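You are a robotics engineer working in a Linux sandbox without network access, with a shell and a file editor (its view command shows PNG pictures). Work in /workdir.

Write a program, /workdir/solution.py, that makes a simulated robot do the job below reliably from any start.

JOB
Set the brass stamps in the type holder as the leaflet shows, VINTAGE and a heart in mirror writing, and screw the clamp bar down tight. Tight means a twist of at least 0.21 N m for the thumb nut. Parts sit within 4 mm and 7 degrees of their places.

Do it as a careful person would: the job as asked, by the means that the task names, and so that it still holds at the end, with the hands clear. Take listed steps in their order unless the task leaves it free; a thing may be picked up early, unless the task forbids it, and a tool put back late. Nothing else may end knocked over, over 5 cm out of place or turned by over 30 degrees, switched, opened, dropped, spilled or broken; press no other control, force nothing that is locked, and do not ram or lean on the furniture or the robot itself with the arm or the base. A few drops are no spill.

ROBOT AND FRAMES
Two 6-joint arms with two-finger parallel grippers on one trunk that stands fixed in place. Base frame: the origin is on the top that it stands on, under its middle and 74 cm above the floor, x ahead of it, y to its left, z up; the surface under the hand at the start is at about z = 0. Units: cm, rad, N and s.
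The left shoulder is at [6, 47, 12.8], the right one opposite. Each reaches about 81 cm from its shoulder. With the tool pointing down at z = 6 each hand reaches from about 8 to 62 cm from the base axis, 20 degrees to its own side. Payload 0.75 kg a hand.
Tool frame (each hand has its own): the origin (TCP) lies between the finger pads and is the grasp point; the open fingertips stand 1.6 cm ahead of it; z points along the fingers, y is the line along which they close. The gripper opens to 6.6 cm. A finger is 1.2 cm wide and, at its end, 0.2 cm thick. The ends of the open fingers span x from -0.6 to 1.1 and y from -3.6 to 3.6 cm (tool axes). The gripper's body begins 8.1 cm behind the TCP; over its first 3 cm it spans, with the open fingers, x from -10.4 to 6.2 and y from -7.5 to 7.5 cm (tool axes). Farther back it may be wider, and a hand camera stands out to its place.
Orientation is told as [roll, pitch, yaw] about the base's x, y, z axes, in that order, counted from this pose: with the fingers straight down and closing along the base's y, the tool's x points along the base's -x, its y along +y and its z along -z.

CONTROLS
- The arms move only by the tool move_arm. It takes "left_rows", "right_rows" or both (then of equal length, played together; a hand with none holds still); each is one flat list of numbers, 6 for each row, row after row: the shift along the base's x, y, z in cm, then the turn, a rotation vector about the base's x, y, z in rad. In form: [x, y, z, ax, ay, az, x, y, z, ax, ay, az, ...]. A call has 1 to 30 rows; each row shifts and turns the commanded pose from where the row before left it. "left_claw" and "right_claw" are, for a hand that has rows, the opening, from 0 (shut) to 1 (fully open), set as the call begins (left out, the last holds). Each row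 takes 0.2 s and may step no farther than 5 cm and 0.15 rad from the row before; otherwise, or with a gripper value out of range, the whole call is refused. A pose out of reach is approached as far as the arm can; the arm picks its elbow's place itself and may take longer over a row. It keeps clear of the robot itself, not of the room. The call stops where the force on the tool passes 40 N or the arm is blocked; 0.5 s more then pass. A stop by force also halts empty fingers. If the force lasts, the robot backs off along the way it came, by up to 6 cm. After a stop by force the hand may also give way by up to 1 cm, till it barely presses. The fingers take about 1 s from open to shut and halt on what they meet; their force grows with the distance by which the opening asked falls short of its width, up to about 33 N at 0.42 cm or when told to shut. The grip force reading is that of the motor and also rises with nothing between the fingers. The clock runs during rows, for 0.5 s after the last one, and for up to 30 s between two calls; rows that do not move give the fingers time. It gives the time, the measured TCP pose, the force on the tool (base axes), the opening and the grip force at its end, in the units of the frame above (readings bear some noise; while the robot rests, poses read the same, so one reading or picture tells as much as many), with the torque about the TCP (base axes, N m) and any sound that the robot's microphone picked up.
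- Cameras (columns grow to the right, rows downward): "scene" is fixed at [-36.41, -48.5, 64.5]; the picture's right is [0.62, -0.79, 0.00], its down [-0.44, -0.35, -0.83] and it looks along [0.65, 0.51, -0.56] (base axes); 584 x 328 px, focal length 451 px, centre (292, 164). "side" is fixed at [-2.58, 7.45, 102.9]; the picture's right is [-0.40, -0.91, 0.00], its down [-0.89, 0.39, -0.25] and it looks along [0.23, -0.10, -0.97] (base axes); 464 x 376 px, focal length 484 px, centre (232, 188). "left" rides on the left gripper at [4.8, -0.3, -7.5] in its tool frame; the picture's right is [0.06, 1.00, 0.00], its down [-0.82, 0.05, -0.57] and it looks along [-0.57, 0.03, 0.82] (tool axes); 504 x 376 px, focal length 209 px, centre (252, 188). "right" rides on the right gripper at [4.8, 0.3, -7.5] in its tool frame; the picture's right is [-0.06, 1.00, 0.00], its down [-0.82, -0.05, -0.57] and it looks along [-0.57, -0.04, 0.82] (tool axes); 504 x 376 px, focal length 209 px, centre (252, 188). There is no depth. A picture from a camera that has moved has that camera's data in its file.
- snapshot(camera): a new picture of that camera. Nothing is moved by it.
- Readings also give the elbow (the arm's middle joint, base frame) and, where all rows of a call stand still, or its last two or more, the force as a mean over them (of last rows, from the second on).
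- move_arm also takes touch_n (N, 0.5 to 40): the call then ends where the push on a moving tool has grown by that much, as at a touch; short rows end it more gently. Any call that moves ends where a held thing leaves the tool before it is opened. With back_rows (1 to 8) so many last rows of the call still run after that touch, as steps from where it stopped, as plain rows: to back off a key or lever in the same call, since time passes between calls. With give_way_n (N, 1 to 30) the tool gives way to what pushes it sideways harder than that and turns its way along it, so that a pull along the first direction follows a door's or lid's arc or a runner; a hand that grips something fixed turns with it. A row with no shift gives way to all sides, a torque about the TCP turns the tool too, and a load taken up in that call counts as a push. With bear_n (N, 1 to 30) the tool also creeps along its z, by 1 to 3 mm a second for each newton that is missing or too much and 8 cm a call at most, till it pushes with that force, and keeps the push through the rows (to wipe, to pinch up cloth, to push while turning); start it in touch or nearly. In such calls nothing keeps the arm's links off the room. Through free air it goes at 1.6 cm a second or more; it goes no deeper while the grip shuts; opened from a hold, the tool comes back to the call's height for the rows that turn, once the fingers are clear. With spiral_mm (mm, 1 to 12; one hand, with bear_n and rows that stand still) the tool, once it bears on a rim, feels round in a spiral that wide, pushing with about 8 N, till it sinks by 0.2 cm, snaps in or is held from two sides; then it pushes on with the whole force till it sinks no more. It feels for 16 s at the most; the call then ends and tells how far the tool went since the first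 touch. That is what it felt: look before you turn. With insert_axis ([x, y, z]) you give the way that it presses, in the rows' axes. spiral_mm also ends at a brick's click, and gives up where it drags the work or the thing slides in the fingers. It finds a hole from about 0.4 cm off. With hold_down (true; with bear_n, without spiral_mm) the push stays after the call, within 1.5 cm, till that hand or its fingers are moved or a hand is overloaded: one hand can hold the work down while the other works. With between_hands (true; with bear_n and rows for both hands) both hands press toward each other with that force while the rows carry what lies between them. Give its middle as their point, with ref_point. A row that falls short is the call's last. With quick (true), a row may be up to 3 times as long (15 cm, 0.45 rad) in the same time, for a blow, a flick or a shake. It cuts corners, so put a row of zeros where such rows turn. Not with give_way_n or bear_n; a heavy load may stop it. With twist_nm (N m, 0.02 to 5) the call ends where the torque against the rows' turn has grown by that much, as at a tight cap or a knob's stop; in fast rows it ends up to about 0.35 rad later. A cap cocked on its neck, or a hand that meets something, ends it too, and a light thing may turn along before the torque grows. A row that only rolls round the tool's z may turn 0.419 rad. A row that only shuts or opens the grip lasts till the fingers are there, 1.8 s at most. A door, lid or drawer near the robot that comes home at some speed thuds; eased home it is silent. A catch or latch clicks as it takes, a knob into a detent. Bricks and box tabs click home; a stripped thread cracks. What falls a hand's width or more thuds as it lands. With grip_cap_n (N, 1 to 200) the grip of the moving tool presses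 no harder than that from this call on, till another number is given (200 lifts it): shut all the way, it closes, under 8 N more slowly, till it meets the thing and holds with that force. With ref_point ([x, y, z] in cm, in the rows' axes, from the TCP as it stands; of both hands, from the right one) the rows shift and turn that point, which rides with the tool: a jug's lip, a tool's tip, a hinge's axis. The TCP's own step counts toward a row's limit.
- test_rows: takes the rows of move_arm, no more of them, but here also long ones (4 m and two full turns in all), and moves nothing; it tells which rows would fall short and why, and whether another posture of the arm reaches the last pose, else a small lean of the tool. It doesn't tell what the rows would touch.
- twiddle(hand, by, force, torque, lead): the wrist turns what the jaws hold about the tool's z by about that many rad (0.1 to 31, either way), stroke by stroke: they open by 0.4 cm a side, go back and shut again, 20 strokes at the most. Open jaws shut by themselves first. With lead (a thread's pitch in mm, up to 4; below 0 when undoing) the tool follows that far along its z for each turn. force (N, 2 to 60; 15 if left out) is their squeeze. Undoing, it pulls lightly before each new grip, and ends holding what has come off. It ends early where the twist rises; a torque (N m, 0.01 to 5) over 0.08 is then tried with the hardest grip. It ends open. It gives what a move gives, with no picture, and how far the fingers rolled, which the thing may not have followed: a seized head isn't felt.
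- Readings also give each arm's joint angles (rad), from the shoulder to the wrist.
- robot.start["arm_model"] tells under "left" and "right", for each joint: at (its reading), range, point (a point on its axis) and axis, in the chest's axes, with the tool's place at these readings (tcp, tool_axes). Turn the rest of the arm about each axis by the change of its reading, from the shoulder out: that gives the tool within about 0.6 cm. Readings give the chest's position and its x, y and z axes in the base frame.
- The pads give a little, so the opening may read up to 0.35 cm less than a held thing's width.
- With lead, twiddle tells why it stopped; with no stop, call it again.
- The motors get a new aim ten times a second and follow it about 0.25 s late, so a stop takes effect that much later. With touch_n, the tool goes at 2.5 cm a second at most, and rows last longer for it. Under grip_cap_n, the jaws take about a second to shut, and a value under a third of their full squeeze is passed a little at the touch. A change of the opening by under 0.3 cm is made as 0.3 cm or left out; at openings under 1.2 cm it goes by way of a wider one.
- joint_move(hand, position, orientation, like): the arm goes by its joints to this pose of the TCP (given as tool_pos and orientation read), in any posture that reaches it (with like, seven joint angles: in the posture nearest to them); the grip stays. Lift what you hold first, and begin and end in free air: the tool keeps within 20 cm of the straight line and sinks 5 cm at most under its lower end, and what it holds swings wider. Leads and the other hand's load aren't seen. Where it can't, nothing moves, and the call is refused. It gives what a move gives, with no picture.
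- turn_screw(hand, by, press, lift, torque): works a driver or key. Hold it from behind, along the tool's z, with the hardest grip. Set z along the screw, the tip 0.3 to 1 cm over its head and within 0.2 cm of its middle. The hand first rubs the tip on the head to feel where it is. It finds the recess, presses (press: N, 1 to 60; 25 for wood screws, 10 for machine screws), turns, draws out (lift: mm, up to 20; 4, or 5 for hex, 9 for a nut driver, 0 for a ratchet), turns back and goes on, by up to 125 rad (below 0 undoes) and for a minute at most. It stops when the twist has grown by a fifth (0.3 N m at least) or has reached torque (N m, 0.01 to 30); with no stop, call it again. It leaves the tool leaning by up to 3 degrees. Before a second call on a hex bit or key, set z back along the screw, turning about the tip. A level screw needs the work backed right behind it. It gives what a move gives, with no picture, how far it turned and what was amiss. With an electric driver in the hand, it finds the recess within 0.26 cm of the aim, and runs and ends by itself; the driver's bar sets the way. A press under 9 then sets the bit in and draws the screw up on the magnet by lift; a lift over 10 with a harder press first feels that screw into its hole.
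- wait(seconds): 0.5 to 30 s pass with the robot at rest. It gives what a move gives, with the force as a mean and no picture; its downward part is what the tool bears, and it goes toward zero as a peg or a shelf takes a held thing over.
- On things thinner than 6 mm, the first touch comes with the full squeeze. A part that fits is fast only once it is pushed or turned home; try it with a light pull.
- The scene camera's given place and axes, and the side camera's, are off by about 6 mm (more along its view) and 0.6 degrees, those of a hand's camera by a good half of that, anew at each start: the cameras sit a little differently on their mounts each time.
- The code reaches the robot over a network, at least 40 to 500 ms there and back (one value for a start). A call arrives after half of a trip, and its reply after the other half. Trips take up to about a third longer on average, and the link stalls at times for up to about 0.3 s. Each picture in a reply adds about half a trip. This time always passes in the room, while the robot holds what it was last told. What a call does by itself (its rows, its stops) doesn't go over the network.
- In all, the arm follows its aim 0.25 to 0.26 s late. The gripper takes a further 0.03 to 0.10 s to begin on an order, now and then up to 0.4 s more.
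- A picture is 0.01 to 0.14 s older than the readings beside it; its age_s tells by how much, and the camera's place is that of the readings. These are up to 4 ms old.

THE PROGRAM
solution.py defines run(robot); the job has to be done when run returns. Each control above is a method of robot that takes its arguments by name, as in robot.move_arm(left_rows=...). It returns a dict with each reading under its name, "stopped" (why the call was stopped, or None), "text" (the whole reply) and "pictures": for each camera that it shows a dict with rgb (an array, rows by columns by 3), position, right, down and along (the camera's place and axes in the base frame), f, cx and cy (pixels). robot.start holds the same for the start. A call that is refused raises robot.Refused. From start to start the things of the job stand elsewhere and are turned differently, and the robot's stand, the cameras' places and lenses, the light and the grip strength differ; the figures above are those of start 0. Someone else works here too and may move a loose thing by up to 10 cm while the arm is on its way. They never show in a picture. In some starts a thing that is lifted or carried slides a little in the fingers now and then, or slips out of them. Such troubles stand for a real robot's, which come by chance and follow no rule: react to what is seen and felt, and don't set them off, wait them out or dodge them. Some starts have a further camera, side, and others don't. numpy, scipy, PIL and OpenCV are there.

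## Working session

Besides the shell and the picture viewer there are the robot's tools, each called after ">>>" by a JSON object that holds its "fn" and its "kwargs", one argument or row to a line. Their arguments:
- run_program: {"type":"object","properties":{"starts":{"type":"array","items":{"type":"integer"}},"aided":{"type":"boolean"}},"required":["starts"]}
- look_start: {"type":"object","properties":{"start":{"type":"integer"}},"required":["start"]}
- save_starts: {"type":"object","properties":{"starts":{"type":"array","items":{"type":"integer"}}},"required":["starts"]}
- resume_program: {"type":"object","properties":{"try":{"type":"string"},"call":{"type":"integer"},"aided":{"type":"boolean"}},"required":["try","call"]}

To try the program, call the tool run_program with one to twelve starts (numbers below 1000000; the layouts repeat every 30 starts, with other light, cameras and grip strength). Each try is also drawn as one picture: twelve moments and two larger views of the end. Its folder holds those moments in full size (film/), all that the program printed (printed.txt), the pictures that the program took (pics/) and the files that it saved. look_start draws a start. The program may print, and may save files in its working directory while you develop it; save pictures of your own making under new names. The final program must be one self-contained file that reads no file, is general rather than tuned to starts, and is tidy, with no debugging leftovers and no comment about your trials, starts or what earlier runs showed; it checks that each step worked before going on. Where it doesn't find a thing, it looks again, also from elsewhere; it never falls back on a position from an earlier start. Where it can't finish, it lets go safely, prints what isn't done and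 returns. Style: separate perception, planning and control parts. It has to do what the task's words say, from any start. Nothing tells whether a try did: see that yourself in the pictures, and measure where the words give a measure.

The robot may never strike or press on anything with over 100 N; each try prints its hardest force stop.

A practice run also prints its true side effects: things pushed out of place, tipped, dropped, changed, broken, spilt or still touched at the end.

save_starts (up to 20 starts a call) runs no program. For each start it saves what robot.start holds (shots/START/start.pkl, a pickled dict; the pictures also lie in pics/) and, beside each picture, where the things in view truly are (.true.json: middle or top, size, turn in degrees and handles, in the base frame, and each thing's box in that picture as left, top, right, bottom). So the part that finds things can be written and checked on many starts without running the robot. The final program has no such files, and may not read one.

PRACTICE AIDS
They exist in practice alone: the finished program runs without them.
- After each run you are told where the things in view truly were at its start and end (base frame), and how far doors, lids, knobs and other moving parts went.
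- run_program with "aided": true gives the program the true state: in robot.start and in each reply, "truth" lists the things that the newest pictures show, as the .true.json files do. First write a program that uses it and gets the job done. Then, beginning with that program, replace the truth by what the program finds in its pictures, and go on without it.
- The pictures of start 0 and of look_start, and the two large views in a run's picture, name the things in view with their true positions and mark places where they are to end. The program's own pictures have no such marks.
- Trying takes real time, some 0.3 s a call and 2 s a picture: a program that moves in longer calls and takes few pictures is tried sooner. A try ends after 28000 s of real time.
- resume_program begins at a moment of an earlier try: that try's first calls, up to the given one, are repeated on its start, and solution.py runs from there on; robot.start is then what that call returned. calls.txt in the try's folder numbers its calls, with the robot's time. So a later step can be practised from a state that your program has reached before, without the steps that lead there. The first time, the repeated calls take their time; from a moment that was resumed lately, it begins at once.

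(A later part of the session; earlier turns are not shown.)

View /workdir/tmp/end412.png

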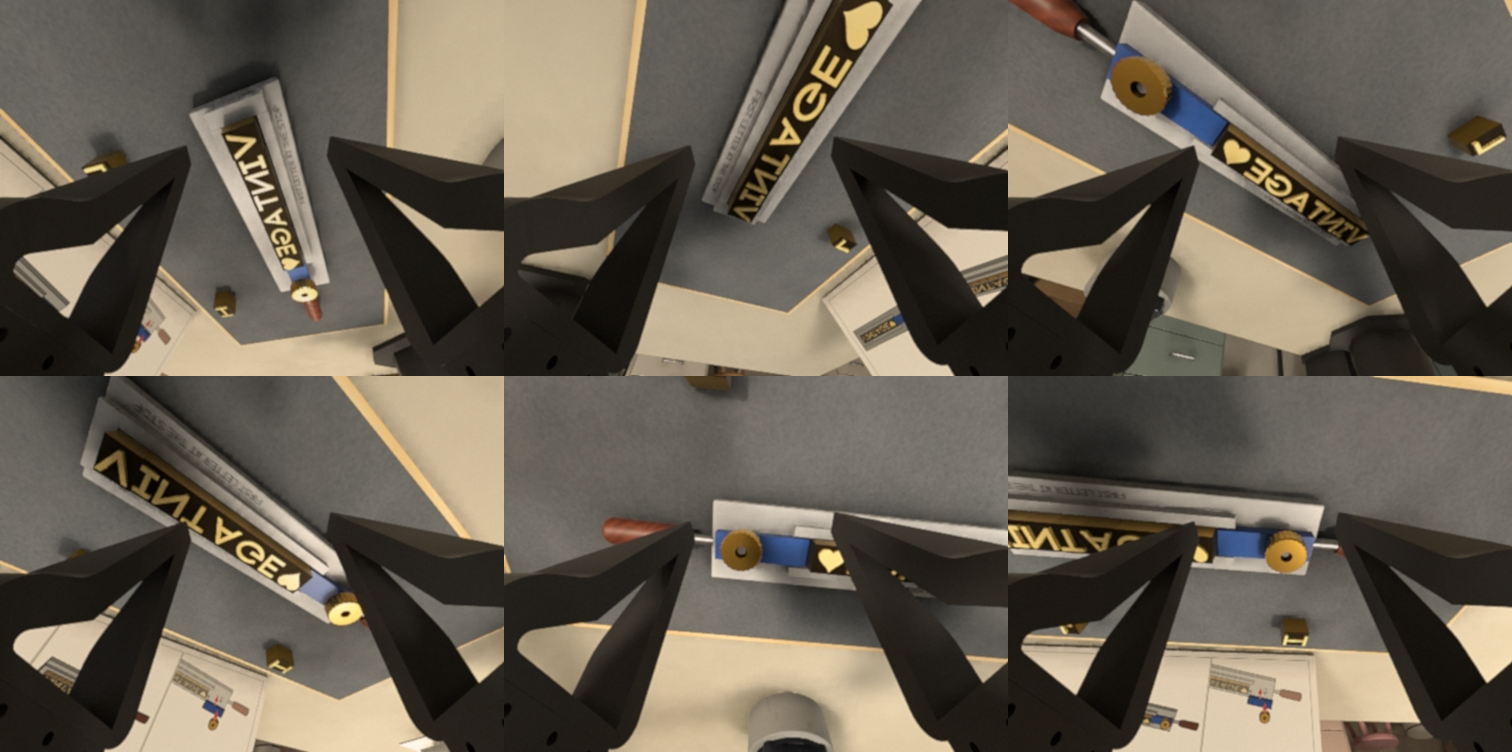

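>>> {"fn": "run_program", "kwargs": {
  "starts": [414,415,416,417,418,419,420,421,422]
}}

```text
start 414: the program ran to its end; ended at 981 s after 493 calls; force stops 0; side effects: none; picture: runs/033_start414/film.png
truly, at the start (base frame, cm): type holder middle [26.0, 5.5, 2.6], turned -90.0 degrees; letter v stamp middle [33.0, -4.0, 2.3], turned -29.0 degrees; letter i stamp middle [18.8, -24.0, 2.3], turned 21.0 degrees; letter n stamp middle [19.5, -14.3, 2.3], turned 151.0 degrees; letter t stamp middle [40.1, -16.8, 2.3], turned 130.0 degrees; letter a stamp middle [26.3, -27.8, 2.3], turned -154.0 degrees; letter g stamp middle [33.8, -11.9, 2.3], turned 84.0 degrees; letter e stamp middle [23.8, -22.4, 2.3], turned 76.0 degrees; heart stamp middle [39.5, 3.8, 2.3], turned 3.0 degrees; blue clamp bar middle [26.6, 32.6, 1.6], turned 9.0 degrees; thumb nut middle [26.4, 27.6, 1.7], turned -5.0 degrees; letter l stamp middle [37.5, -9.5, 2.3], turned -94.0 degrees; letter h stamp middle [37.5, 14.0, 2.3], turned -90.0 degrees; type board middle [29.0, 2.0, 0.6], turned -90.0 degrees; leaflet middle [54.1, 3.7, 13.3], turned -91.0 degrees
truly, at the end (base frame, cm): type holder middle [26.0, 5.5, 2.6], turned -90.0 degrees; letter v stamp middle [26.0, -8.5, 3.7], turned -90.0 degrees; letter i stamp middle [25.9, -6.9, 3.7], turned -90.0 degrees; letter n stamp middle [25.9, -5.3, 3.7], turned -90.0 degrees; letter t stamp middle [25.9, -3.6, 3.7], turned -90.0 degrees; letter a stamp middle [25.9, -1.6, 3.7], turned -90.0 degrees; letter g stamp middle [25.9, 0.6, 3.7], turned -90.0 degrees; letter e stamp middle [25.9, 2.5, 3.7], turned -90.0 degrees; heart stamp middle [26.0, 4.7, 3.7], turned -90.0 degrees; blue clamp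 bar middle [25.9, 9.6, 3.0], turned -90.0 degrees; thumb nut middle [26.0, 11.0, 4.1], turned -124.0 degrees; letter h stamp middle [37.5, 14.0, 2.3], turned -90.0 degrees; letter l stamp middle [37.5, -9.5, 2.3], turned -94.0 degrees
Setback: the left arm was stopped: stopped in row 5 (left hand): the held thing left the tool; the commanded pose is now the measured one
Done: the line is set and the clamp is tight.

start 415: the program ran to its end; ended at 917 s after 494 calls; force stops 0; side effects: none; picture: runs/033_start415/film.png
truly, at the start (base frame, cm): type holder middle [31.0, 10.5, 2.6], turned -90.0 degrees; letter v stamp middle [45.2, 12.7, 2.3], turned -10.0 degrees; letter i stamp middle [23.9, -6.9, 2.3], turned -61.0 degrees; letter n stamp middle [25.9, -23.2, 2.3], turned 165.0 degrees; letter t stamp middle [46.2, 23.4, 2.3], turned 94.0 degrees; letter a stamp middle [20.8, -0.5, 2.3], turned 45.0 degrees; letter g stamp middle [38.4, 13.3, 2.3], turned 46.0 degrees; letter e stamp middle [22.9, 8.0, 2.3], turned 77.0 degrees; heart stamp middle [38.1, -4.5, 2.3], turned 28.0 degrees; blue clamp bar middle [44.8, 37.1, 1.6], turned 82.0 degrees; thumb nut middle [42.2, 30.0, 1.7], turned -80.0 degrees; letter l stamp middle [42.5, -4.5, 2.3], turned -94.0 degrees; type board middle [34.0, 7.0, 0.6], turned -90.0 degrees; letter h stamp middle [42.5, 19.0, 2.3], turned -90.0 degrees; leaflet middle [59.0, 6.8, 13.3], turned -91.0 degrees
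truly, at the end (base frame, cm): type holder middle [30.9, 10.6, 2.6], turned -90.0 degrees; letter v stamp middle [31.0, -3.4, 3.7], turned -90.0 degrees; letter i stamp middle [31.0, -1.8, 3.7], turned 90.0 degrees; letter n stamp middle [30.9, -0.3, 3.7], turned 90.0 degrees; letter t stamp middle [31.0, 1.5, 3.7], turned -90.0 degrees; letter a stamp middle [30.9, 3.4, 3.7], turned -90.0 degrees; letter g stamp middle [31.0, 5.6, 3.7], turned -90.0 degrees; letter e stamp middle [30.9, 7.6, 3.7], turned -90.0 degrees; heart stamp middle [30.9, 9.6, 3.7], turned -90.0 degrees; blue clamp bar middle [30.9, 14.7, 3.0], turned -90.0 degrees; thumb nut middle [30.9, 16.1, 4.1], turned 149.0 degrees; letter h stamp middle [42.5, 19.0, 2.3], turned -90.0 degrees; type board middle [34.0, 7.0, 0.6], turned -90.0 degrees
Done: the line is set and the clamp is tight.

start 416: the program ran to its end; ended at 867 s after 502 calls; force stops 0; side effects: none; picture: runs/033_start416/film.png
truly, at the start (base frame, cm): type holder middle [21.0, 0.5, 2.6], turned -90.0 degrees; letter v stamp middle [28.4, -14.8, 2.3], turned 53.0 degrees; letter i stamp middle [14.7, -11.8, 2.3], turned 15.0 degrees; letter n stamp middle [27.5, -10.2, 2.3], turned -114.0 degrees; letter t stamp middle [33.6, 3.1, 2.3], turned -93.0 degrees; letter a stamp middle [14.2, -31.6, 2.3], turned -23.0 degrees; letter g stamp middle [33.5, -21.8, 2.3], turned 60.0 degrees; letter e stamp middle [38.9, -31.2, 1.2], turned -176.0 degrees; heart stamp middle [28.7, -21.9, 2.3], turned 17.0 degrees; blue clamp bar middle [31.2, 22.5, 1.6], turned -105.0 degrees; thumb nut middle [24.9, 25.9, 1.7], turned -102.0 degrees; letter h stamp middle [32.5, 9.0, 2.3], turned -90.0 degrees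; leaflet middle [49.0, -1.6, 13.3], turned -91.0 degrees; letter l stamp middle [32.5, -14.5, 2.3], turned -94.0 degrees; type board middle [24.0, -3.0, 0.6], turned -90.0 degrees
truly, at the end (base frame, cm): type holder middle [20.8, 0.6, 2.6], turned -89.0 degrees; letter v stamp middle [21.0, -13.4, 3.7], turned -89.0 degrees; letter i stamp middle [21.0, -11.8, 3.7], turned -89.0 degrees; letter n stamp middle [20.9, -10.3, 3.7], turned 91.0 degrees; letter t stamp middle [20.9, -8.5, 3.7], turned -89.0 degrees; letter a stamp middle [20.9, -6.6, 3.7], turned -89.0 degrees; letter g stamp middle [20.9, -4.4, 3.7], turned -89.0 degrees; letter e stamp middle [20.8, -2.4, 3.7], turned -89.0 degrees; heart stamp middle [20.7, -0.4, 3.7], turned -89.0 degrees; blue clamp bar middle [20.7, 4.7, 3.0], turned -89.0 degrees; thumb nut middle [20.7, 6.1, 4.1], turned 124.0 degrees; letter l stamp middle [32.5, -14.5, 2.3], turned -94.0 degrees; leaflet middle [34.9, 84.0, 13.3], turned -90.0 degrees; letter h stamp middle [32.5, 9.0, 2.3], turned -90.0 degrees
Setback: T is not where it was
Done: the line is set and the clamp is tight.

start 417: the program ran to its end; ended at 1034 s after 620 calls; force stops 0; side effects: none; picture: runs/033_start417/film.png
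truly, at the start (base frame, cm): type holder middle [17.0, -15.3, 2.6], turned 88.0 degrees; letter v stamp middle [36.3, 3.6, 2.3], turned -176.0 degrees; letter i stamp middle [28.3, -18.5, 2.3], turned -157.0 degrees; letter n stamp middle [38.0, -21.1, 2.3], turned -136.0 degrees; letter t stamp middle [40.6, -4.7, 2.3], turned 47.0 degrees; letter a stamp middle [16.6, 4.4, 2.3], turned 69.0 degrees; letter g stamp middle [33.1, -15.7, 2.3], turned -47.0 degrees; letter e stamp middle [26.9, -25.2, 2.3], turned -84.0 degrees; heart stamp middle [32.5, 22.8, 2.3], turned -64.0 degrees; blue clamp bar middle [34.5, 29.8, 1.6], turned -133.0 degrees; thumb nut middle [28.7, 8.0, 1.7], turned -147.0 degrees; letter h stamp middle [37.5, 14.0, 2.3], turned -90.0 degrees; type board middle [29.0, 2.0, 0.6], turned -90.0 degrees; leaflet middle [54.0, 0.5, 13.3], turned -89.0 degrees; letter l stamp middle [37.5, -9.5, 2.3], turned -94.0 degrees
truly, at the end (base frame, cm): type holder middle [17.0, -15.3, 2.6], turned 88.0 degrees; letter v stamp middle [17.6, -1.3, 3.7], turned 88.0 degrees; letter i stamp middle [17.4, -2.9, 3.7], turned -92.0 degrees; letter n stamp middle [17.4, -4.5, 3.7], turned -92.0 degrees; letter t stamp middle [17.4, -6.2, 3.7], turned 88.0 degrees; letter a stamp middle [17.3, -8.2, 3.7], turned 88.0 degrees; letter g stamp middle [17.2, -10.4, 3.7], turned 88.0 degrees; letter e stamp middle [17.1, -12.3, 3.7], turned 88.0 degrees; heart stamp middle [17.0, -14.3, 3.7], turned 88.0 degrees; blue clamp bar middle [16.8, -19.3, 3.0], turned 87.0 degrees; thumb nut middle [16.7, -20.8, 4.1], turned 89.0 degrees; letter h stamp middle [37.5, 14.0, 2.3], turned -90.0 degrees; letter l stamp middle [37.5, -9.5, 2.3], turned -94.0 degrees
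Setback: not found: nut
Done: the line is set and the clamp is tight.

start 418: the program ran to its end; ended at 778 s after 472 calls; force stops 0; side effects: none; picture: runs/033_start418/film.png
truly, at the start (base frame, cm): type holder middle [21.0, 0.5, 2.6], turned -90.0 degrees; letter v stamp middle [36.1, 1.2, 2.3], turned 115.0 degrees; letter i stamp middle [12.0, -25.4, 2.3], turned -127.0 degrees; letter n stamp middle [11.9, -8.2, 2.3], turned -156.0 degrees; letter t stamp middle [36.3, -12.8, 2.3], turned -176.0 degrees; letter a stamp middle [23.5, -19.6, 2.3], turned 82.0 degrees; letter g stamp middle [28.1, -10.8, 2.3], turned -105.0 degrees; letter e stamp middle [34.4, -33.0, 2.3], turned 85.0 degrees; heart stamp middle [33.1, -20.9, 2.3], turned -15.0 degrees; blue clamp bar middle [33.8, 25.4, 1.6], turned 100.0 degrees; thumb nut middle [14.8, 8.7, 1.7], turned -6.0 degrees; letter h stamp middle [32.5, 9.0, 2.3], turned -90.0 degrees; type board middle [24.0, -3.0, 0.6], turned -90.0 degrees; leaflet middle [49.3, -4.4, 13.3], turned -88.0 degrees; letter l stamp middle [32.5, -14.5, 2.3], turned -94.0 degrees
truly, at the end (base frame, cm): type holder middle [21.0, 0.5, 2.6], turned -90.0 degrees; letter v stamp middle [20.9, -13.5, 3.7], turned -90.0 degrees; letter i stamp middle [20.9, -11.9, 3.7], turned 90.0 degrees; letter n stamp middle [20.9, -10.3, 3.7], turned -90.0 degrees; letter t stamp middle [20.9, -8.6, 3.7], turned -90.0 degrees; letter a stamp middle [20.9, -6.6, 3.7], turned -90.0 degrees; letter g stamp middle [20.9, -4.4, 3.7], turned -90.0 degrees; letter e stamp middle [20.9, -2.5, 3.7], turned -90.0 degrees; heart stamp middle [21.0, -0.4, 3.7], turned -90.0 degrees; blue clamp bar middle [21.0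, 4.6, 3.0], turned -91.0 degrees; thumb nut middle [21.0, 6.0, 4.1], turned -120.0 degrees; letter l stamp middle [32.5, -14.5, 2.3], turned -94.0 degrees; leaflet middle [34.9, 84.0, 13.3], turned -90.0 degrees; letter h stamp middle [32.5, 9.0, 2.3], turned -90.0 degrees
Done: the line is set and the clamp is tight.

start 419: the program ran to its end; ended at 2541 s after 1443 calls; force stops 0; side effects: type nut on the floor; picture: runs/033_start419/film.png
truly, at the start (base frame, cm): type holder middle [26.0, 5.5, 2.6], turned -90.0 degrees; letter v stamp middle [33.0, 4.5, 2.3], turned 14.0 degrees; letter i stamp middle [32.2, -27.4, 2.3], turned 10.0 degrees; letter n stamp middle [31.8, -18.8, 2.3], turned 145.0 degrees; letter t stamp middle [37.9, 9.0, 2.3], turned 83.0 degrees; letter a stamp middle [15.5, -10.8, 2.3], turned -113.0 degrees; letter g stamp middle [37.7, -16.2, 2.3], turned -1.0 degrees; letter e stamp middle [19.5, -6.2, 2.3], turned 101.0 degrees; heart stamp middle [37.4, -4.3, 2.3], turned 72.0 degrees; blue clamp bar middle [26.1, 33.6, 1.4], turned 13.0 degrees; thumb nut middle [43.7, 31.8, 1.4], turned -114.0 degrees; letter h stamp middle [37.5, 14.0, 2.3], turned -90.0 degrees; letter l stamp middle [37.5, -9.5, 2.3], turned -94.0 degrees; type board middle [29.0, 2.0, 0.6], turned -90.0 degrees; leaflet middle [53.5, 2.0, 13.3], turned -90.0 degrees
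truly, at the end (base frame, cm): type holder middle [26.0, 5.5, 2.6], turned -90.0 degrees; letter v stamp middle [26.0, -8.5, 3.7], turned -90.0 degrees; letter i stamp middle [26.0, -6.9, 3.7], turned -90.0 degrees; letter n stamp middle [26.0, -5.4, 3.7], turned 90.0 degrees; letter t stamp middle [26.0, -3.6, 3.7], turned -90.0 degrees; letter a stamp middle [26.0, -1.7, 3.7], turned -90.0 degrees; letter g stamp middle [26.0, 0.5, 3.7], turned -90.0 degrees; letter e stamp middle [26.0, 2.4, 3.7], turned -90.0 degrees; heart stamp middle [26.0, 4.5, 3.7], turned -90.0 degrees; blue clamp bar middle [26.0, 9.5, 3.0], turned -90.0 degrees; letter h stamp middle [37.5, 14.0, 2.3], turned -90.0 degrees; letter l stamp middle [37.5, -9.5, 2.3], turned -94.0 degrees
Setback: the right arm was stopped: stopped in row 4 (right hand): the held thing left the tool; the commanded pose is now the measured one
Setback: the right arm was stopped: stopped in row 4 (right hand): the held thing left the tool; the commanded pose is now the measured one
Setback: nut is not where it was put
Setback: not found: nut
Setback: not found: nut
Setback: not found: nut
Setback: not found: nut
Setback: not found: nut
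Setback: not found: nut
Setback: not found: nut
Setback: not found: nut
Setback: not found: nut
Setback: not found: nut
Setback: not found: nut
Setback: not found: nut
Setback: not found: nut
Setback: not found: nut
Setback: not found: nut
Setback: not found: nut
Setback: not found: nut
Not done: nut is not in its place; the nut is not tight

start 420: the program ran to its end; ended at 862 s after 484 calls; force stops 0; side effects: none; picture: runs/033_start420/film.png
truly, at the start (base frame, cm): type holder middle [21.0, 5.5, 2.6], turned -90.0 degrees; letter v stamp middle [29.6, 20.5, 2.3], turned -176.0 degrees; letter i stamp middle [15.6, -21.8, 2.3], turned -9.0 degrees; letter n stamp middle [28.6, -28.8, 2.3], turned 141.0 degrees; letter t stamp middle [34.6, -13.2, 2.3], turned 75.0 degrees; letter a stamp middle [14.6, -3.0, 2.3], turned -165.0 degrees; letter g stamp middle [36.0, -0.4, 2.3], turned -28.0 degrees; letter e stamp middle [16.0, -25.6, 2.3], turned 12.0 degrees; heart stamp middle [28.0, 11.0, 2.3], turned 102.0 degrees; blue clamp bar middle [35.1, 34.0, 1.1], turned 177.0 degrees; thumb nut middle [39.0, 26.9, 1.2], turned -171.0 degrees; letter h stamp middle [32.5, 14.0, 2.3], turned -90.0 degrees; letter l stamp middle [32.5, -9.5, 2.3], turned -94.0 degrees; leaflet middle [48.5, 2.0, 13.3], turned -90.0 degrees; type board middle [24.0, 2.0, 0.6], turned -90.0 degrees
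truly, at the end (base frame, cm): type holder middle [21.0, 5.5, 2.6], turned -90.0 degrees; letter v stamp middle [21.0, -8.5, 3.7], turned -90.0 degrees; letter i stamp middle [21.0, -6.9, 3.7], turned -90.0 degrees; letter n stamp middle [21.0, -5.4, 3.7], turned 90.0 degrees; letter t stamp middle [21.0, -3.6, 3.7], turned -90.0 degrees; letter a stamp middle [21.0, -1.7, 3.7], turned -90.0 degrees; letter g stamp middle [21.0, 0.5, 3.7], turned -90.0 degrees; letter e stamp middle [21.1, 2.5, 3.7], turned -90.0 degrees; heart stamp middle [21.1, 4.5, 3.7], turned -90.0 degrees; blue clamp bar middle [21.0, 9.5, 3.0], turned -90.0 degrees; thumb nut middle [21.0, 11.0, 4.1], turned 19.0 degrees; letter h stamp middle [32.5, 14.0, 2.3], turned -90.0 degrees; letter l stamp middle [32.5, -9.5, 2.3], turned -94.0 degrees
Done: the line is set and the clamp is tight.

start 421: the program ran to its end; ended at 1232 s after 633 calls; force stops 0; side effects: none; picture: runs/033_start421/film.png
truly, at the start (base frame, cm): type holder middle [20.1, 0.5, 2.6], turned -89.0 degrees; letter v stamp middle [33.2, 4.6, 2.3], turned 176.0 degrees; letter i stamp middle [17.6, -26.1, 2.3], turned 155.0 degrees; letter n stamp middle [11.3, -12.9, 2.3], turned -68.0 degrees; letter t stamp middle [36.1, -24.5, 2.3], turned 1.0 degrees; letter a stamp middle [16.0, -32.7, 2.3], turned -62.0 degrees; letter g stamp middle [31.7, -24.8, 2.3], turned -72.0 degrees; letter e stamp middle [13.4, -18.7, 2.3], turned 152.0 degrees; heart stamp middle [33.7, -10.8, 2.3], turned -89.0 degrees; blue clamp bar middle [37.3, 24.6, 1.4], turned 68.0 degrees; thumb nut middle [29.4, 29.0, 1.3], turned -40.0 degrees; letter h stamp middle [31.4, 9.2, 2.3], turned -89.0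 degrees; type board middle [23.1, -3.0, 0.6], turned -89.0 degrees; leaflet middle [48.5, -3.0, 13.3], turned -90.0 degrees; letter l stamp middle [31.8, -14.3, 2.3], turned -93.0 degrees
truly, at the end (base frame, cm): type holder middle [20.1, 0.4, 2.6], turned -89.0 degrees; letter v stamp middle [20.4, -13.6, 3.7], turned -89.0 degrees; letter i stamp middle [20.3, -12.0, 3.7], turned 91.0 degrees; letter n stamp middle [20.3, -10.5, 3.7], turned 91.0 degrees; letter t stamp middle [20.3, -8.7, 3.7], turned -89.0 degrees; letter a stamp middle [20.2, -6.8, 3.7], turned -89.0 degrees; letter g stamp middle [20.2, -4.5, 3.7], turned -89.0 degrees; letter e stamp middle [20.2, -2.6, 3.7], turned -89.0 degrees; heart stamp middle [20.1, -0.6, 3.7], turned -89.0 degrees; blue clamp bar middle [20.0, 4.4, 3.0], turned -89.0 degrees; thumb nut middle [20.0, 5.9, 4.1], turned 35.0 degrees; letter l stamp middle [31.9, -14.4, 2.3], turned -93.0 degrees; leaflet middle [34.9, 84.0, 13.3], turned -90.0 degrees; letter h stamp middle [31.5, 9.1, 2.3], turned -89.0 degrees
Setback: A was not gripped as planned
Setback: G is not where it was
Done: the line is set and the clamp is tight.

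start 422: the program ran to its end; ended at 991 s after 558 calls; force stops 0; side effects: none; picture: runs/033_start422/film.png
truly, at the start (base frame, cm): type holder middle [26.0, 0.5, 2.6], turned -90.0 degrees; letter v stamp middle [32.5, 7.8, 2.3], turned 144.0 degrees; letter i stamp middle [25.8, -34.7, 1.2], turned -95.0 degrees; letter n stamp middle [35.9, -31.2, 2.3], turned 159.0 degrees; letter t stamp middle [36.3, -1.6, 2.3], turned 96.0 degrees; letter a stamp middle [15.3, -26.4, 2.3], turned 56.0 degrees; letter g stamp middle [32.9, -14.5, 2.3], turned 5.0 degrees; letter e stamp middle [32.2, -22.0, 2.3], turned 153.0 degrees; heart stamp middle [37.8, 13.2, 2.3], turned 153.0 degrees; blue clamp bar middle [18.1, -4.1, 1.6], turned -112.0 degrees; thumb nut middle [40.5, 29.1, 1.2], turned -37.0 degrees; letter l stamp middle [37.5, -14.5, 2.3], turned -94.0 degrees; letter h stamp middle [37.5, 9.0, 2.3], turned -90.0 degrees; type board middle [29.0, -3.0, 0.6], turned -90.0 degrees; leaflet middle [54.2, -2.2, 13.3], turned -91.0 degrees
truly, at the end (base frame, cm): type holder middle [26.0, 0.5, 2.6], turned -90.0 degrees; letter v stamp middle [25.9, -13.5, 3.7], turned -90.0 degrees; letter i stamp middle [26.0, -11.9, 3.7], turned 90.0 degrees; letter n stamp middle [26.0, -10.3, 3.7], turned 90.0 degrees; letter t stamp middle [25.9, -8.6, 3.7], turned -90.0 degrees; letter a stamp middle [26.0, -6.6, 3.7], turned -90.0 degrees; letter g stamp middle [25.9, -4.4, 3.7], turned -90.0 degrees; letter e stamp middle [25.9, -2.5, 3.7], turned -90.0 degrees; heart stamp middle [26.0, -0.5, 3.7], turned -90.0 degrees; blue clamp bar middle [26.0, 4.6, 3.0], turned -90.0 degrees; thumb nut middle [26.0, 6.0, 4.1], turned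 49.0 degrees; letter l stamp middle [37.5, -14.5, 2.3], turned -94.0 degrees; leaflet middle [39.9, 84.0, 13.3], turned -90.0 degrees; letter h stamp middle [37.5, 9.0, 2.3], turned -90.0 degrees
Setback: the right arm was stopped: stopped in row 6 (right hand): the held thing left the tool; the commanded pose is now the measured one
Setback: T is not where it was
Done: the line is set and the clamp is tight.
```

>>> {"fn": "run_program", "kwargs": {
  "starts": [423,424,425,426,427,428,429,430,431]
}}

```text
start 423: the program ran to its end; ended at 1037 s after 568 calls; force stops 0; side effects: none; picture: runs/034_start423/film.png
truly, at the start (base frame, cm): type holder middle [26.2, 6.2, 2.6], turned -96.0 degrees; letter v stamp middle [43.1, 11.5, 2.3], turned 122.0 degrees; letter i stamp middle [20.0, -13.7, 2.3], turned -3.0 degrees; letter n stamp middle [39.7, -33.9, 2.3], turned 178.0 degrees; letter t stamp middle [37.6, 12.9, 2.3], turned -12.0 degrees; letter a stamp middle [36.0, 2.1, 2.3], turned 167.0 degrees; letter g stamp middle [41.0, -28.1, 2.3], turned 109.0 degrees; letter e stamp middle [22.8, -23.5, 2.3], turned -113.0 degrees; heart stamp middle [43.5, -2.9, 2.3], turned 107.0 degrees; blue clamp bar middle [43.8, 21.7, 1.6], turned 98.0 degrees; thumb nut middle [35.4, -11.5, 1.7], turned -43.0 degrees; letter h stamp middle [41.4, 4.4, 2.3], turned -90.0 degrees; type board middle [33.0, -7.7, 0.6], turned -90.0 degrees; letter l stamp middle [41.5, -19.1, 2.3], turned -94.0 degrees; leaflet middle [58.9, -3.7, 13.3], turned -92.0 degrees
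truly, at the end (base frame, cm): type holder middle [26.2, 6.1, 2.6], turned -97.0 degrees; letter v stamp middle [24.6, -7.8, 3.7], turned -97.0 degrees; letter i stamp middle [24.8, -6.2, 3.7], turned -97.0 degrees; letter n stamp middle [25.0, -4.7, 3.7], turned 83.0 degrees; letter t stamp middle [25.2, -2.9, 3.7], turned -97.0 degrees; letter a stamp middle [25.4, -1.0, 3.7], turned -97.0 degrees; letter g stamp middle [25.7, 1.2, 3.7], turned -97.0 degrees; letter e stamp middle [25.9, 3.1, 3.7], turned -97.0 degrees; heart stamp middle [26.1, 5.2, 3.7], turned -96.0 degrees; blue clamp bar middle [26.7, 10.1, 3.0], turned -97.0 degrees; thumb nut middle [26.9, 11.6, 4.1], turned -166.0 degrees; letter l stamp middle [41.5, -19.1, 2.3], turned -94.0 degrees; leaflet middle [44.9, 79.0, 13.3], turned -90.0 degrees; type board middle [33.0, -7.7, 0.6], turned -90.0 degrees
Setback: N is not where it was
Done: the line is set and the clamp is tight.

start 424: the program ran to its end; ended at 1144 s after 618 calls; force stops 0; side effects: none; picture: runs/034_start424/film.png
truly, at the start (base frame, cm): type holder middle [17.8, 2.7, 2.6], turned -102.0 degrees; letter v stamp middle [38.3, 21.8, 2.3], turned 88.0 degrees; letter i stamp middle [45.5, -24.2, 1.1], turned 81.0 degrees; letter n stamp middle [29.8, -1.6, 2.3], turned 25.0 degrees; letter t stamp middle [33.2, 4.6, 2.3], turned 115.0 degrees; letter a stamp middle [15.3, -19.8, 2.3], turned 83.0 degrees; letter g stamp middle [34.6, -17.2, 2.3], turned -148.0 degrees; letter e stamp middle [26.1, -27.5, 2.3], turned 132.0 degrees; heart stamp middle [34.4, -0.3, 2.3], turned -150.0 degrees; blue clamp bar middle [27.5, 32.8, 1.6], turned -5.0 degrees; thumb nut middle [31.7, 21.0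, 1.7], turned 158.0 degrees; letter h stamp middle [37.5, 14.0, 2.3], turned -90.0 degrees; leaflet middle [53.7, 1.9, 13.3], turned -90.0 degrees; type board middle [29.0, 2.0, 0.6], turned -90.0 degrees; letter l stamp middle [37.5, -9.5, 2.3], turned -94.0 degrees
truly, at the end (base frame, cm): type holder middle [17.8, 2.7, 2.6], turned -102.0 degrees; letter v stamp middle [15.0, -11.0, 3.7], turned -102.0 degrees; letter i stamp middle [15.3, -9.5, 3.7], turned -102.0 degrees; letter n stamp middle [15.6, -8.0, 3.7], turned 78.0 degrees; letter t stamp middle [15.9, -6.2, 3.7], turned -102.0 degrees; letter a stamp middle [16.4, -4.4, 3.7], turned -102.0 degrees; letter g stamp middle [16.8, -2.2, 3.7], turned -102.0 degrees; letter e stamp middle [17.1, -0.3, 3.7], turned -102.0 degrees; heart stamp middle [17.6, 1.7, 3.7], turned -102.0 degrees; blue clamp bar middle [18.6, 6.6, 3.0], turned -102.0 degrees; thumb nut middle [18.9, 8.0, 4.1], turned 30.0 degrees; letter h stamp middle [37.5, 14.0, 2.3], turned -90.0 degrees; letter l stamp middle [37.5, -9.5, 2.3], turned -94.0 degrees
Setback: T is not where it was
Done: the line is set and the clamp is tight.

start 425: the program ran to its end; ended at 975 s after 559 calls; force stops 0; side effects: none; picture: runs/034_start425/film.png
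truly, at the start (base frame, cm): type holder middle [14.9, -10.0, 2.6], turned 78.0 degrees; letter v stamp middle [33.0, 15.6, 2.3], turned -171.0 degrees; letter i stamp middle [40.5, -26.9, 2.3], turned 141.0 degrees; letter n stamp middle [46.0, -30.0, 1.1], turned -93.0 degrees; letter t stamp middle [33.4, 6.8, 2.3], turned -60.0 degrees; letter a stamp middle [27.7, -20.0, 2.3], turned 10.0 degrees; letter g stamp middle [33.0, -18.3, 2.3], turned 175.0 degrees; letter e stamp middle [29.1, 0.6, 2.3], turned -55.0 degrees; heart stamp middle [35.8, -4.6, 2.3], turned 140.0 degrees; blue clamp bar middle [30.3, 26.6, 1.6], turned 128.0 degrees; thumb nut middle [22.2, 25.7, 1.7], turned 158.0 degrees; letter h stamp middle [37.5, 9.0, 2.3], turned -90.0 degrees; letter l stamp middle [37.5, -14.5, 2.3], turned -94.0 degrees; type board middle [29.0, -3.0, 0.6], turned -90.0 degrees; leaflet middle [53.5, -3.0, 13.3], turned -90.0 degrees
truly, at the end (base frame, cm): type holder middle [14.9, -10.0, 2.6], turned 78.0 degrees; letter v stamp middle [17.8, 3.7, 3.7], turned 78.0 degrees; letter i stamp middle [17.5, 2.1, 3.7], turned -102.0 degrees; letter n stamp middle [17.1, 0.6, 3.7], turned -102.0 degrees; letter t stamp middle [16.8, -1.1, 3.7], turned 78.0 degrees; letter a stamp middle [16.3, -3.0, 3.7], turned 78.0 degrees; letter g stamp middle [15.9, -5.2, 3.7], turned 78.0 degrees; letter e stamp middle [15.5, -7.1, 3.7], turned 78.0 degrees; heart stamp middle [15.1, -9.0, 3.7], turned 78.0 degrees; blue clamp bar middle [14.0, -14.0, 3.0], turned 78.0 degrees; thumb nut middle [13.7, -15.4, 4.1], turned 73.0 degrees; letter l stamp middle [37.5, -14.5, 2.3], turned -94.0 degrees; leaflet middle [39.9, 84.0, 13.3], turned -90.0 degrees; letter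 h stamp middle [37.5, 9.0, 2.3], turned -90.0 degrees
Done: the line is set and the clamp is tight.

start 426: the program ran to its end; ended at 1034 s after 568 calls; force stops 0; side effects: none; picture: runs/034_start426/film.png
truly, at the start (base frame, cm): type holder middle [17.3, -2.9, 2.6], turned -91.0 degrees; letter v stamp middle [28.6, -4.6, 2.3], turned -30.0 degrees; letter i stamp middle [11.2, -27.9, 2.3], turned 59.0 degrees; letter n stamp middle [23.8, -13.4, 2.3], turned -108.0 degrees; letter t stamp middle [35.7, 3.3, 2.3], turned -68.0 degrees; letter a stamp middle [37.4, -28.3, 2.3], turned 121.0 degrees; letter g stamp middle [34.7, -19.2, 2.3], turned -39.0 degrees; letter e stamp middle [15.2, -25.3, 2.3], turned -36.0 degrees; heart stamp middle [28.2, 3.9, 2.3], turned 106.0 degrees; blue clamp bar middle [33.3, 28.4, 1.5], turned -21.0 degrees; thumb nut middle [23.1, 18.7, 1.7], turned -156.0 degrees; letter h stamp middle [32.5, 9.0, 2.3], turned -90.0 degrees; leaflet middle [48.5, -3.0, 13.3], turned -90.0 degrees; letter l stamp middle [32.5, -14.5, 2.3], turned -94.0 degrees; type board middle [24.0, -3.0, 0.6], turned -90.0 degrees
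truly, at the end (base frame, cm): type holder middle [17.3, -2.9, 2.6], turned -91.0 degrees; letter v stamp middle [17.0, -16.9, 3.7], turned -91.0 degrees; letter i stamp middle [17.0, -15.3, 3.7], turned -91.0 degrees; letter n stamp middle [17.1, -13.7, 3.7], turned 89.0 degrees; letter t stamp middle [17.1, -12.0, 3.7], turned -91.0 degrees; letter a stamp middle [17.1, -10.0, 3.7], turned -91.0 degrees; letter g stamp middle [17.2, -7.8, 3.7], turned -91.0 degrees; letter e stamp middle [17.2, -5.9, 3.7], turned -91.0 degrees; heart stamp middle [17.3, -3.8, 3.7], turned -91.0 degrees; blue clamp bar middle [17.3, 1.2, 3.0], turned -91.0 degrees; thumb nut middle [17.3, 2.6, 4.1], turned 71.0 degrees; letter l stamp middle [32.5, -14.5, 2.3], turned -94.0 degrees; leaflet middle [34.9, 84.0, 13.3], turned -90.0 degrees; letter h stamp middle [32.5, 9.0, 2.3], turned -90.0 degrees
Setback: not found: bar
Setback: the right arm was stopped: stopped in row 4 (right hand): the held thing left the tool; the commanded pose is now the measured one
Done: the line is set and the clamp is tight.

start 427: the program ran to its end; ended at 884 s after 486 calls; force stops 0; side effects: none; picture: runs/034_start427/film.png
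truly, at the start (base frame, cm): type holder middle [16.7, -4.5, 2.6], turned 66.0 degrees; letter v stamp middle [31.4, 2.0, 2.3], turned -90.0 degrees; letter i stamp middle [27.2, -26.6, 2.3], turned 10.0 degrees; letter n stamp middle [23.4, -32.9, 2.3], turned -22.0 degrees; letter t stamp middle [34.4, -9.8, 2.3], turned -78.0 degrees; letter a stamp middle [33.3, -30.2, 2.3], turned -71.0 degrees; letter g stamp middle [31.3, -21.0, 2.3], turned -95.0 degrees; letter e stamp middle [29.1, -32.5, 2.3], turned -23.0 degrees; heart stamp middle [35.7, -18.1, 2.3], turned -91.0 degrees; blue clamp bar middle [26.6, 18.5, 1.6], turned 9.0 degrees; thumb nut middle [19.5, 24.9, 1.7], turned 101.0 degrees; letter h stamp middle [31.9, 8.0, 2.3], turned -90.0 degrees; type board middle [23.4, -4.0, 0.6], turned -90.0 degrees; leaflet middle [49.4, -4.9, 13.3], turned -90.0 degrees; letter l stamp middle [31.8, -15.5, 2.3], turned -95.0 degrees
truly, at the end (base frame, cm): type holder middle [16.7, -4.6, 2.6], turned 66.0 degrees; letter v stamp middle [22.4, 8.1, 3.7], turned 66.0 degrees; letter i stamp middle [21.7, 6.7, 3.7], turned 66.0 degrees; letter n stamp middle [21.1, 5.3, 3.7], turned 66.0 degrees; letter t stamp middle [20.4, 3.7, 3.7], turned 66.0 degrees; letter a stamp middle [19.6, 1.9, 3.7], turned 66.0 degrees; letter g stamp middle [18.7, -0.1, 3.7], turned 66.0 degrees; letter e stamp middle [17.9, -1.9, 3.7], turned 66.0 degrees; heart stamp middle [17.1, -3.7, 3.7], turned 66.0 degrees; blue clamp bar middle [15.0, -8.2, 3.0], turned 66.0 degrees; thumb nut middle [14.4, -9.6, 4.1], turned 44.0 degrees; letter l stamp middle [31.8, -15.6, 2.3], turned -95.0 degrees; letter h stamp middle [31.9, 7.9, 2.3], turned -90.0 degrees
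Done: the line is set and the clamp is tight.

start 428: the program ran to its end; ended at 1231 s after 620 calls; force stops 0; side effects: none; picture: runs/034_start428/film.png
truly, at the start (base frame, cm): type holder middle [29.9, -8.0, 2.6], turned 93.0 degrees; letter v stamp middle [41.7, -4.0, 2.3], turned 169.0 degrees; letter i stamp middle [21.6, -20.4, 2.3], turned -140.0 degrees; letter n stamp middle [35.5, -41.3, 0.9], turned 136.0 degrees; letter t stamp middle [42.8, -9.3, 2.3], turned 8.0 degrees; letter a stamp middle [25.5, -38.4, 2.3], turned 47.0 degrees; letter g stamp middle [37.6, -3.6, 2.3], turned -73.0 degrees; letter e stamp middle [36.5, -16.3, 2.3], turned -150.0 degrees; heart stamp middle [38.9, -25.4, 2.3], turned 37.0 degrees; blue clamp bar middle [42.0, 14.5, 1.6], turned -86.0 degrees; thumb nut middle [37.7, 23.8, 1.3], turned -177.0 degrees; letter h stamp middle [42.5, 4.0, 2.3], turned -90.0 degrees; letter l stamp middle [42.5, -19.5, 2.3], turned -94.0 degrees; type board middle [34.0, -8.0, 0.6], turned -90.0 degrees; leaflet middle [58.6, -8.4, 13.3], turned -90.0 degrees
truly, at the end (base frame, cm): type holder middle [30.0, -8.0, 2.6], turned 93.0 degrees; letter v stamp middle [29.3, 6.0, 3.7], turned 93.0 degrees; letter i stamp middle [29.4, 4.4, 3.7], turned 93.0 degrees; letter n stamp middle [29.4, 2.8, 3.7], turned -87.0 degrees; letter t stamp middle [29.5, 1.1, 3.7], turned 93.0 degrees; letter a stamp middle [29.6, -0.8, 3.7], turned 93.0 degrees; letter g stamp middle [29.8, -3.1, 3.7], turned 93.0 degrees; letter e stamp middle [29.8, -5.0, 3.7], turned 93.0 degrees; heart stamp middle [29.9, -7.0, 3.7], turned 93.0 degrees; blue clamp bar middle [30.2, -12.0, 3.0], turned 92.0 degrees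; thumb nut middle [30.2, -13.5, 4.1], turned -12.0 degrees; letter l stamp middle [42.5, -19.5, 2.3], turned -94.0 degrees; leaflet middle [44.9, 79.0, 13.3], turned -90.0 degrees; type board middle [34.0, -8.0, 0.6], turned -90.0 degrees
Setback: not found: bar
Done: the line is set and the clamp is tight.

start 429: the program ran to its end; ended at 1007 s after 542 calls; force stops 0; side effects: none; picture: runs/034_start429/film.png
truly, at the start (base frame, cm): type holder middle [18.3, 11.5, 2.6], turned 94.0 degrees; letter v stamp middle [32.8, -4.2, 2.3], turned 112.0 degrees; letter i stamp middle [26.4, -24.5, 2.3], turned -159.0 degrees; letter n stamp middle [26.4, -15.7, 2.3], turned 180.0 degrees; letter t stamp middle [38.9, 1.0, 2.3], turned 88.0 degrees; letter a stamp middle [39.2, -22.2, 2.3], turned 171.0 degrees; letter g stamp middle [39.5, 6.5, 2.3], turned 162.0 degrees; letter e stamp middle [18.5, -21.8, 2.3], turned -158.0 degrees; heart stamp middle [34.8, 8.8, 2.3], turned -122.0 degrees; blue clamp bar middle [36.0, 33.4, 1.5], turned 104.0 degrees; thumb nut middle [34.3, 24.0, 1.7], turned -178.0 degrees; letter l stamp middle [37.5, -9.5, 2.3], turned -94.0 degrees; type board middle [29.0, 2.0, 0.6], turned -90.0 degrees; leaflet middle [54.1, -0.3, 13.3], turned -90.0 degrees; letter h stamp middle [37.5, 14.0, 2.3], turned -90.0 degrees
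truly, at the end (base frame, cm): type holder middle [18.3, 11.5, 2.6], turned 93.0 degrees; letter v stamp middle [17.5, 25.5, 3.7], turned 93.0 degrees; letter i stamp middle [17.6, 23.9, 3.7], turned -87.0 degrees; letter n stamp middle [17.6, 22.4, 3.7], turned 93.0 degrees; letter t stamp middle [17.7, 20.6, 3.7], turned 93.0 degrees; letter a stamp middle [17.9, 18.7, 3.7], turned 93.0 degrees; letter g stamp middle [18.0, 16.4, 3.7], turned 93.0 degrees; letter e stamp middle [18.1, 14.5, 3.7], turned 93.0 degrees; heart stamp middle [18.2, 12.5, 3.7], turned 93.0 degrees; blue clamp bar middle [18.6, 7.6, 3.0], turned 93.0 degrees; thumb nut middle [18.6, 6.1, 4.1], turned 45.0 degrees; letter h stamp middle [37.5, 14.0, 2.3], turned -90.0 degrees; letter l stamp middle [37.5, -9.5, 2.3], turned -94.0 degrees
Done: the line is set and the clamp is tight.

start 430: the program ran to its end; ended at 902 s after 464 calls; force stops 0; side effects: none; picture: runs/034_start430/film.png
truly, at the start (base frame, cm): type holder middle [21.0, 0.5, 2.6], turned -90.0 degrees; letter v stamp middle [28.7, 11.9, 2.3], turned -103.0 degrees; letter i stamp middle [11.2, -23.6, 2.3], turned -9.0 degrees; letter n stamp middle [16.1, -19.8, 2.3], turned 89.0 degrees; letter t stamp middle [30.2, -1.8, 2.3], turned 77.0 degrees; letter a stamp middle [13.3, -9.9, 2.3], turned 143.0 degrees; letter g stamp middle [32.0, -20.0, 2.3], turned -94.0 degrees; letter e stamp middle [13.2, 2.4, 2.3], turned 124.0 degrees; heart stamp middle [27.8, -8.9, 2.3], turned -73.0 degrees; blue clamp bar middle [13.2, 10.8, 1.6], turned 63.0 degrees; thumb nut middle [27.6, 26.6, 1.7], turned -31.0 degrees; letter l stamp middle [32.5, -14.5, 2.3], turned -94.0 degrees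; letter h stamp middle [32.5, 9.0, 2.3], turned -90.0 degrees; type board middle [24.0, -3.0, 0.6], turned -90.0 degrees; leaflet middle [48.5, -3.0, 13.3], turned -90.0 degrees
truly, at the end (base frame, cm): type holder middle [21.0, 0.5, 2.6], turned -90.0 degrees; letter v stamp middle [21.0, -13.5, 3.7], turned -90.0 degrees; letter i stamp middle [21.0, -11.9, 3.7], turned -90.0 degrees; letter n stamp middle [21.0, -10.3, 3.7], turned -90.0 degrees; letter t stamp middle [21.0, -8.6, 3.7], turned -90.0 degrees; letter a stamp middle [21.0, -6.6, 3.7], turned -90.0 degrees; letter g stamp middle [21.0, -4.4, 3.7], turned -90.0 degrees; letter e stamp middle [21.0, -2.5, 3.7], turned -90.0 degrees; heart stamp middle [21.1, -0.5, 3.7], turned -90.0 degrees; blue clamp bar middle [21.1, 4.6, 3.0], turned -90.0 degrees; thumb nut middle [21.0, 6.0, 4.1], turned -161.0 degrees; letter l stamp middle [32.5, -14.5, 2.3], turned -94.0 degrees; leaflet middle [34.9, 84.0, 13.3], turned -90.0 degrees; letter h stamp middle [32.5, 9.0, 2.3], turned -90.0 degrees
Done: the line is set and the clamp is tight.

start 431: the program ran to its end; ended at 1143 s after 600 calls; force stops 0; side effects: none; picture: runs/034_start431/film.png
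truly, at the start (base frame, cm): type holder middle [26.0, 10.5, 2.6], turned -90.0 degrees; letter v stamp middle [33.3, -3.1, 2.3], turned -158.0 degrees; letter i stamp middle [25.3, -21.2, 2.3], turned -168.0 degrees; letter n stamp middle [15.7, -4.7, 2.3], turned -97.0 degrees; letter t stamp middle [40.5, -0.5, 2.3], turned 4.0 degrees; letter a stamp middle [45.0, -20.7, 1.1], turned 69.0 degrees; letter g stamp middle [40.0, -12.1, 2.3], turned 135.0 degrees; letter e stamp middle [20.1, -19.0, 2.3], turned -114.0 degrees; heart stamp middle [33.7, 6.6, 2.3], turned -41.0 degrees; blue clamp bar middle [26.9, 33.4, 1.6], turned 161.0 degrees; thumb nut middle [38.8, 39.1, 1.2], turned 29.0 degrees; letter l stamp middle [37.5, -4.5, 2.3], turned -94.0 degrees; letter h stamp middle [37.5, 19.0, 2.3], turned -90.0 degrees; type board middle [29.0, 7.0, 0.6], turned -90.0 degrees; leaflet middle [53.5, 7.0, 13.3], turned -90.0 degrees
truly, at the end (base frame, cm): type holder middle [26.0, 10.5, 2.6], turned -90.0 degrees; letter v stamp middle [26.0, -3.5, 3.7], turned -90.0 degrees; letter i stamp middle [25.9, -1.9, 3.7], turned 90.0 degrees; letter n stamp middle [25.9, -0.4, 3.7], turned 90.0 degrees; letter t stamp middle [26.0, 1.4, 3.7], turned -90.0 degrees; letter a stamp middle [26.0, 3.3, 3.7], turned -90.0 degrees; letter g stamp middle [26.0, 5.5, 3.7], turned -90.0 degrees; letter e stamp middle [26.0, 7.5, 3.7], turned -90.0 degrees; heart stamp middle [26.0, 9.5, 3.7], turned -90.0 degrees; blue clamp bar middle [26.0, 14.5, 3.0], turned -90.0 degrees; thumb nut middle [26.0, 16.0, 4.1], turned -45.0 degrees; letter h stamp middle [37.5, 19.0, 2.3], turned -90.0 degrees; type board middle [29.0, 7.0, 0.6], turned -90.0 degrees
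Setback: not found: T
Done: the line is set and the clamp is tight.
```

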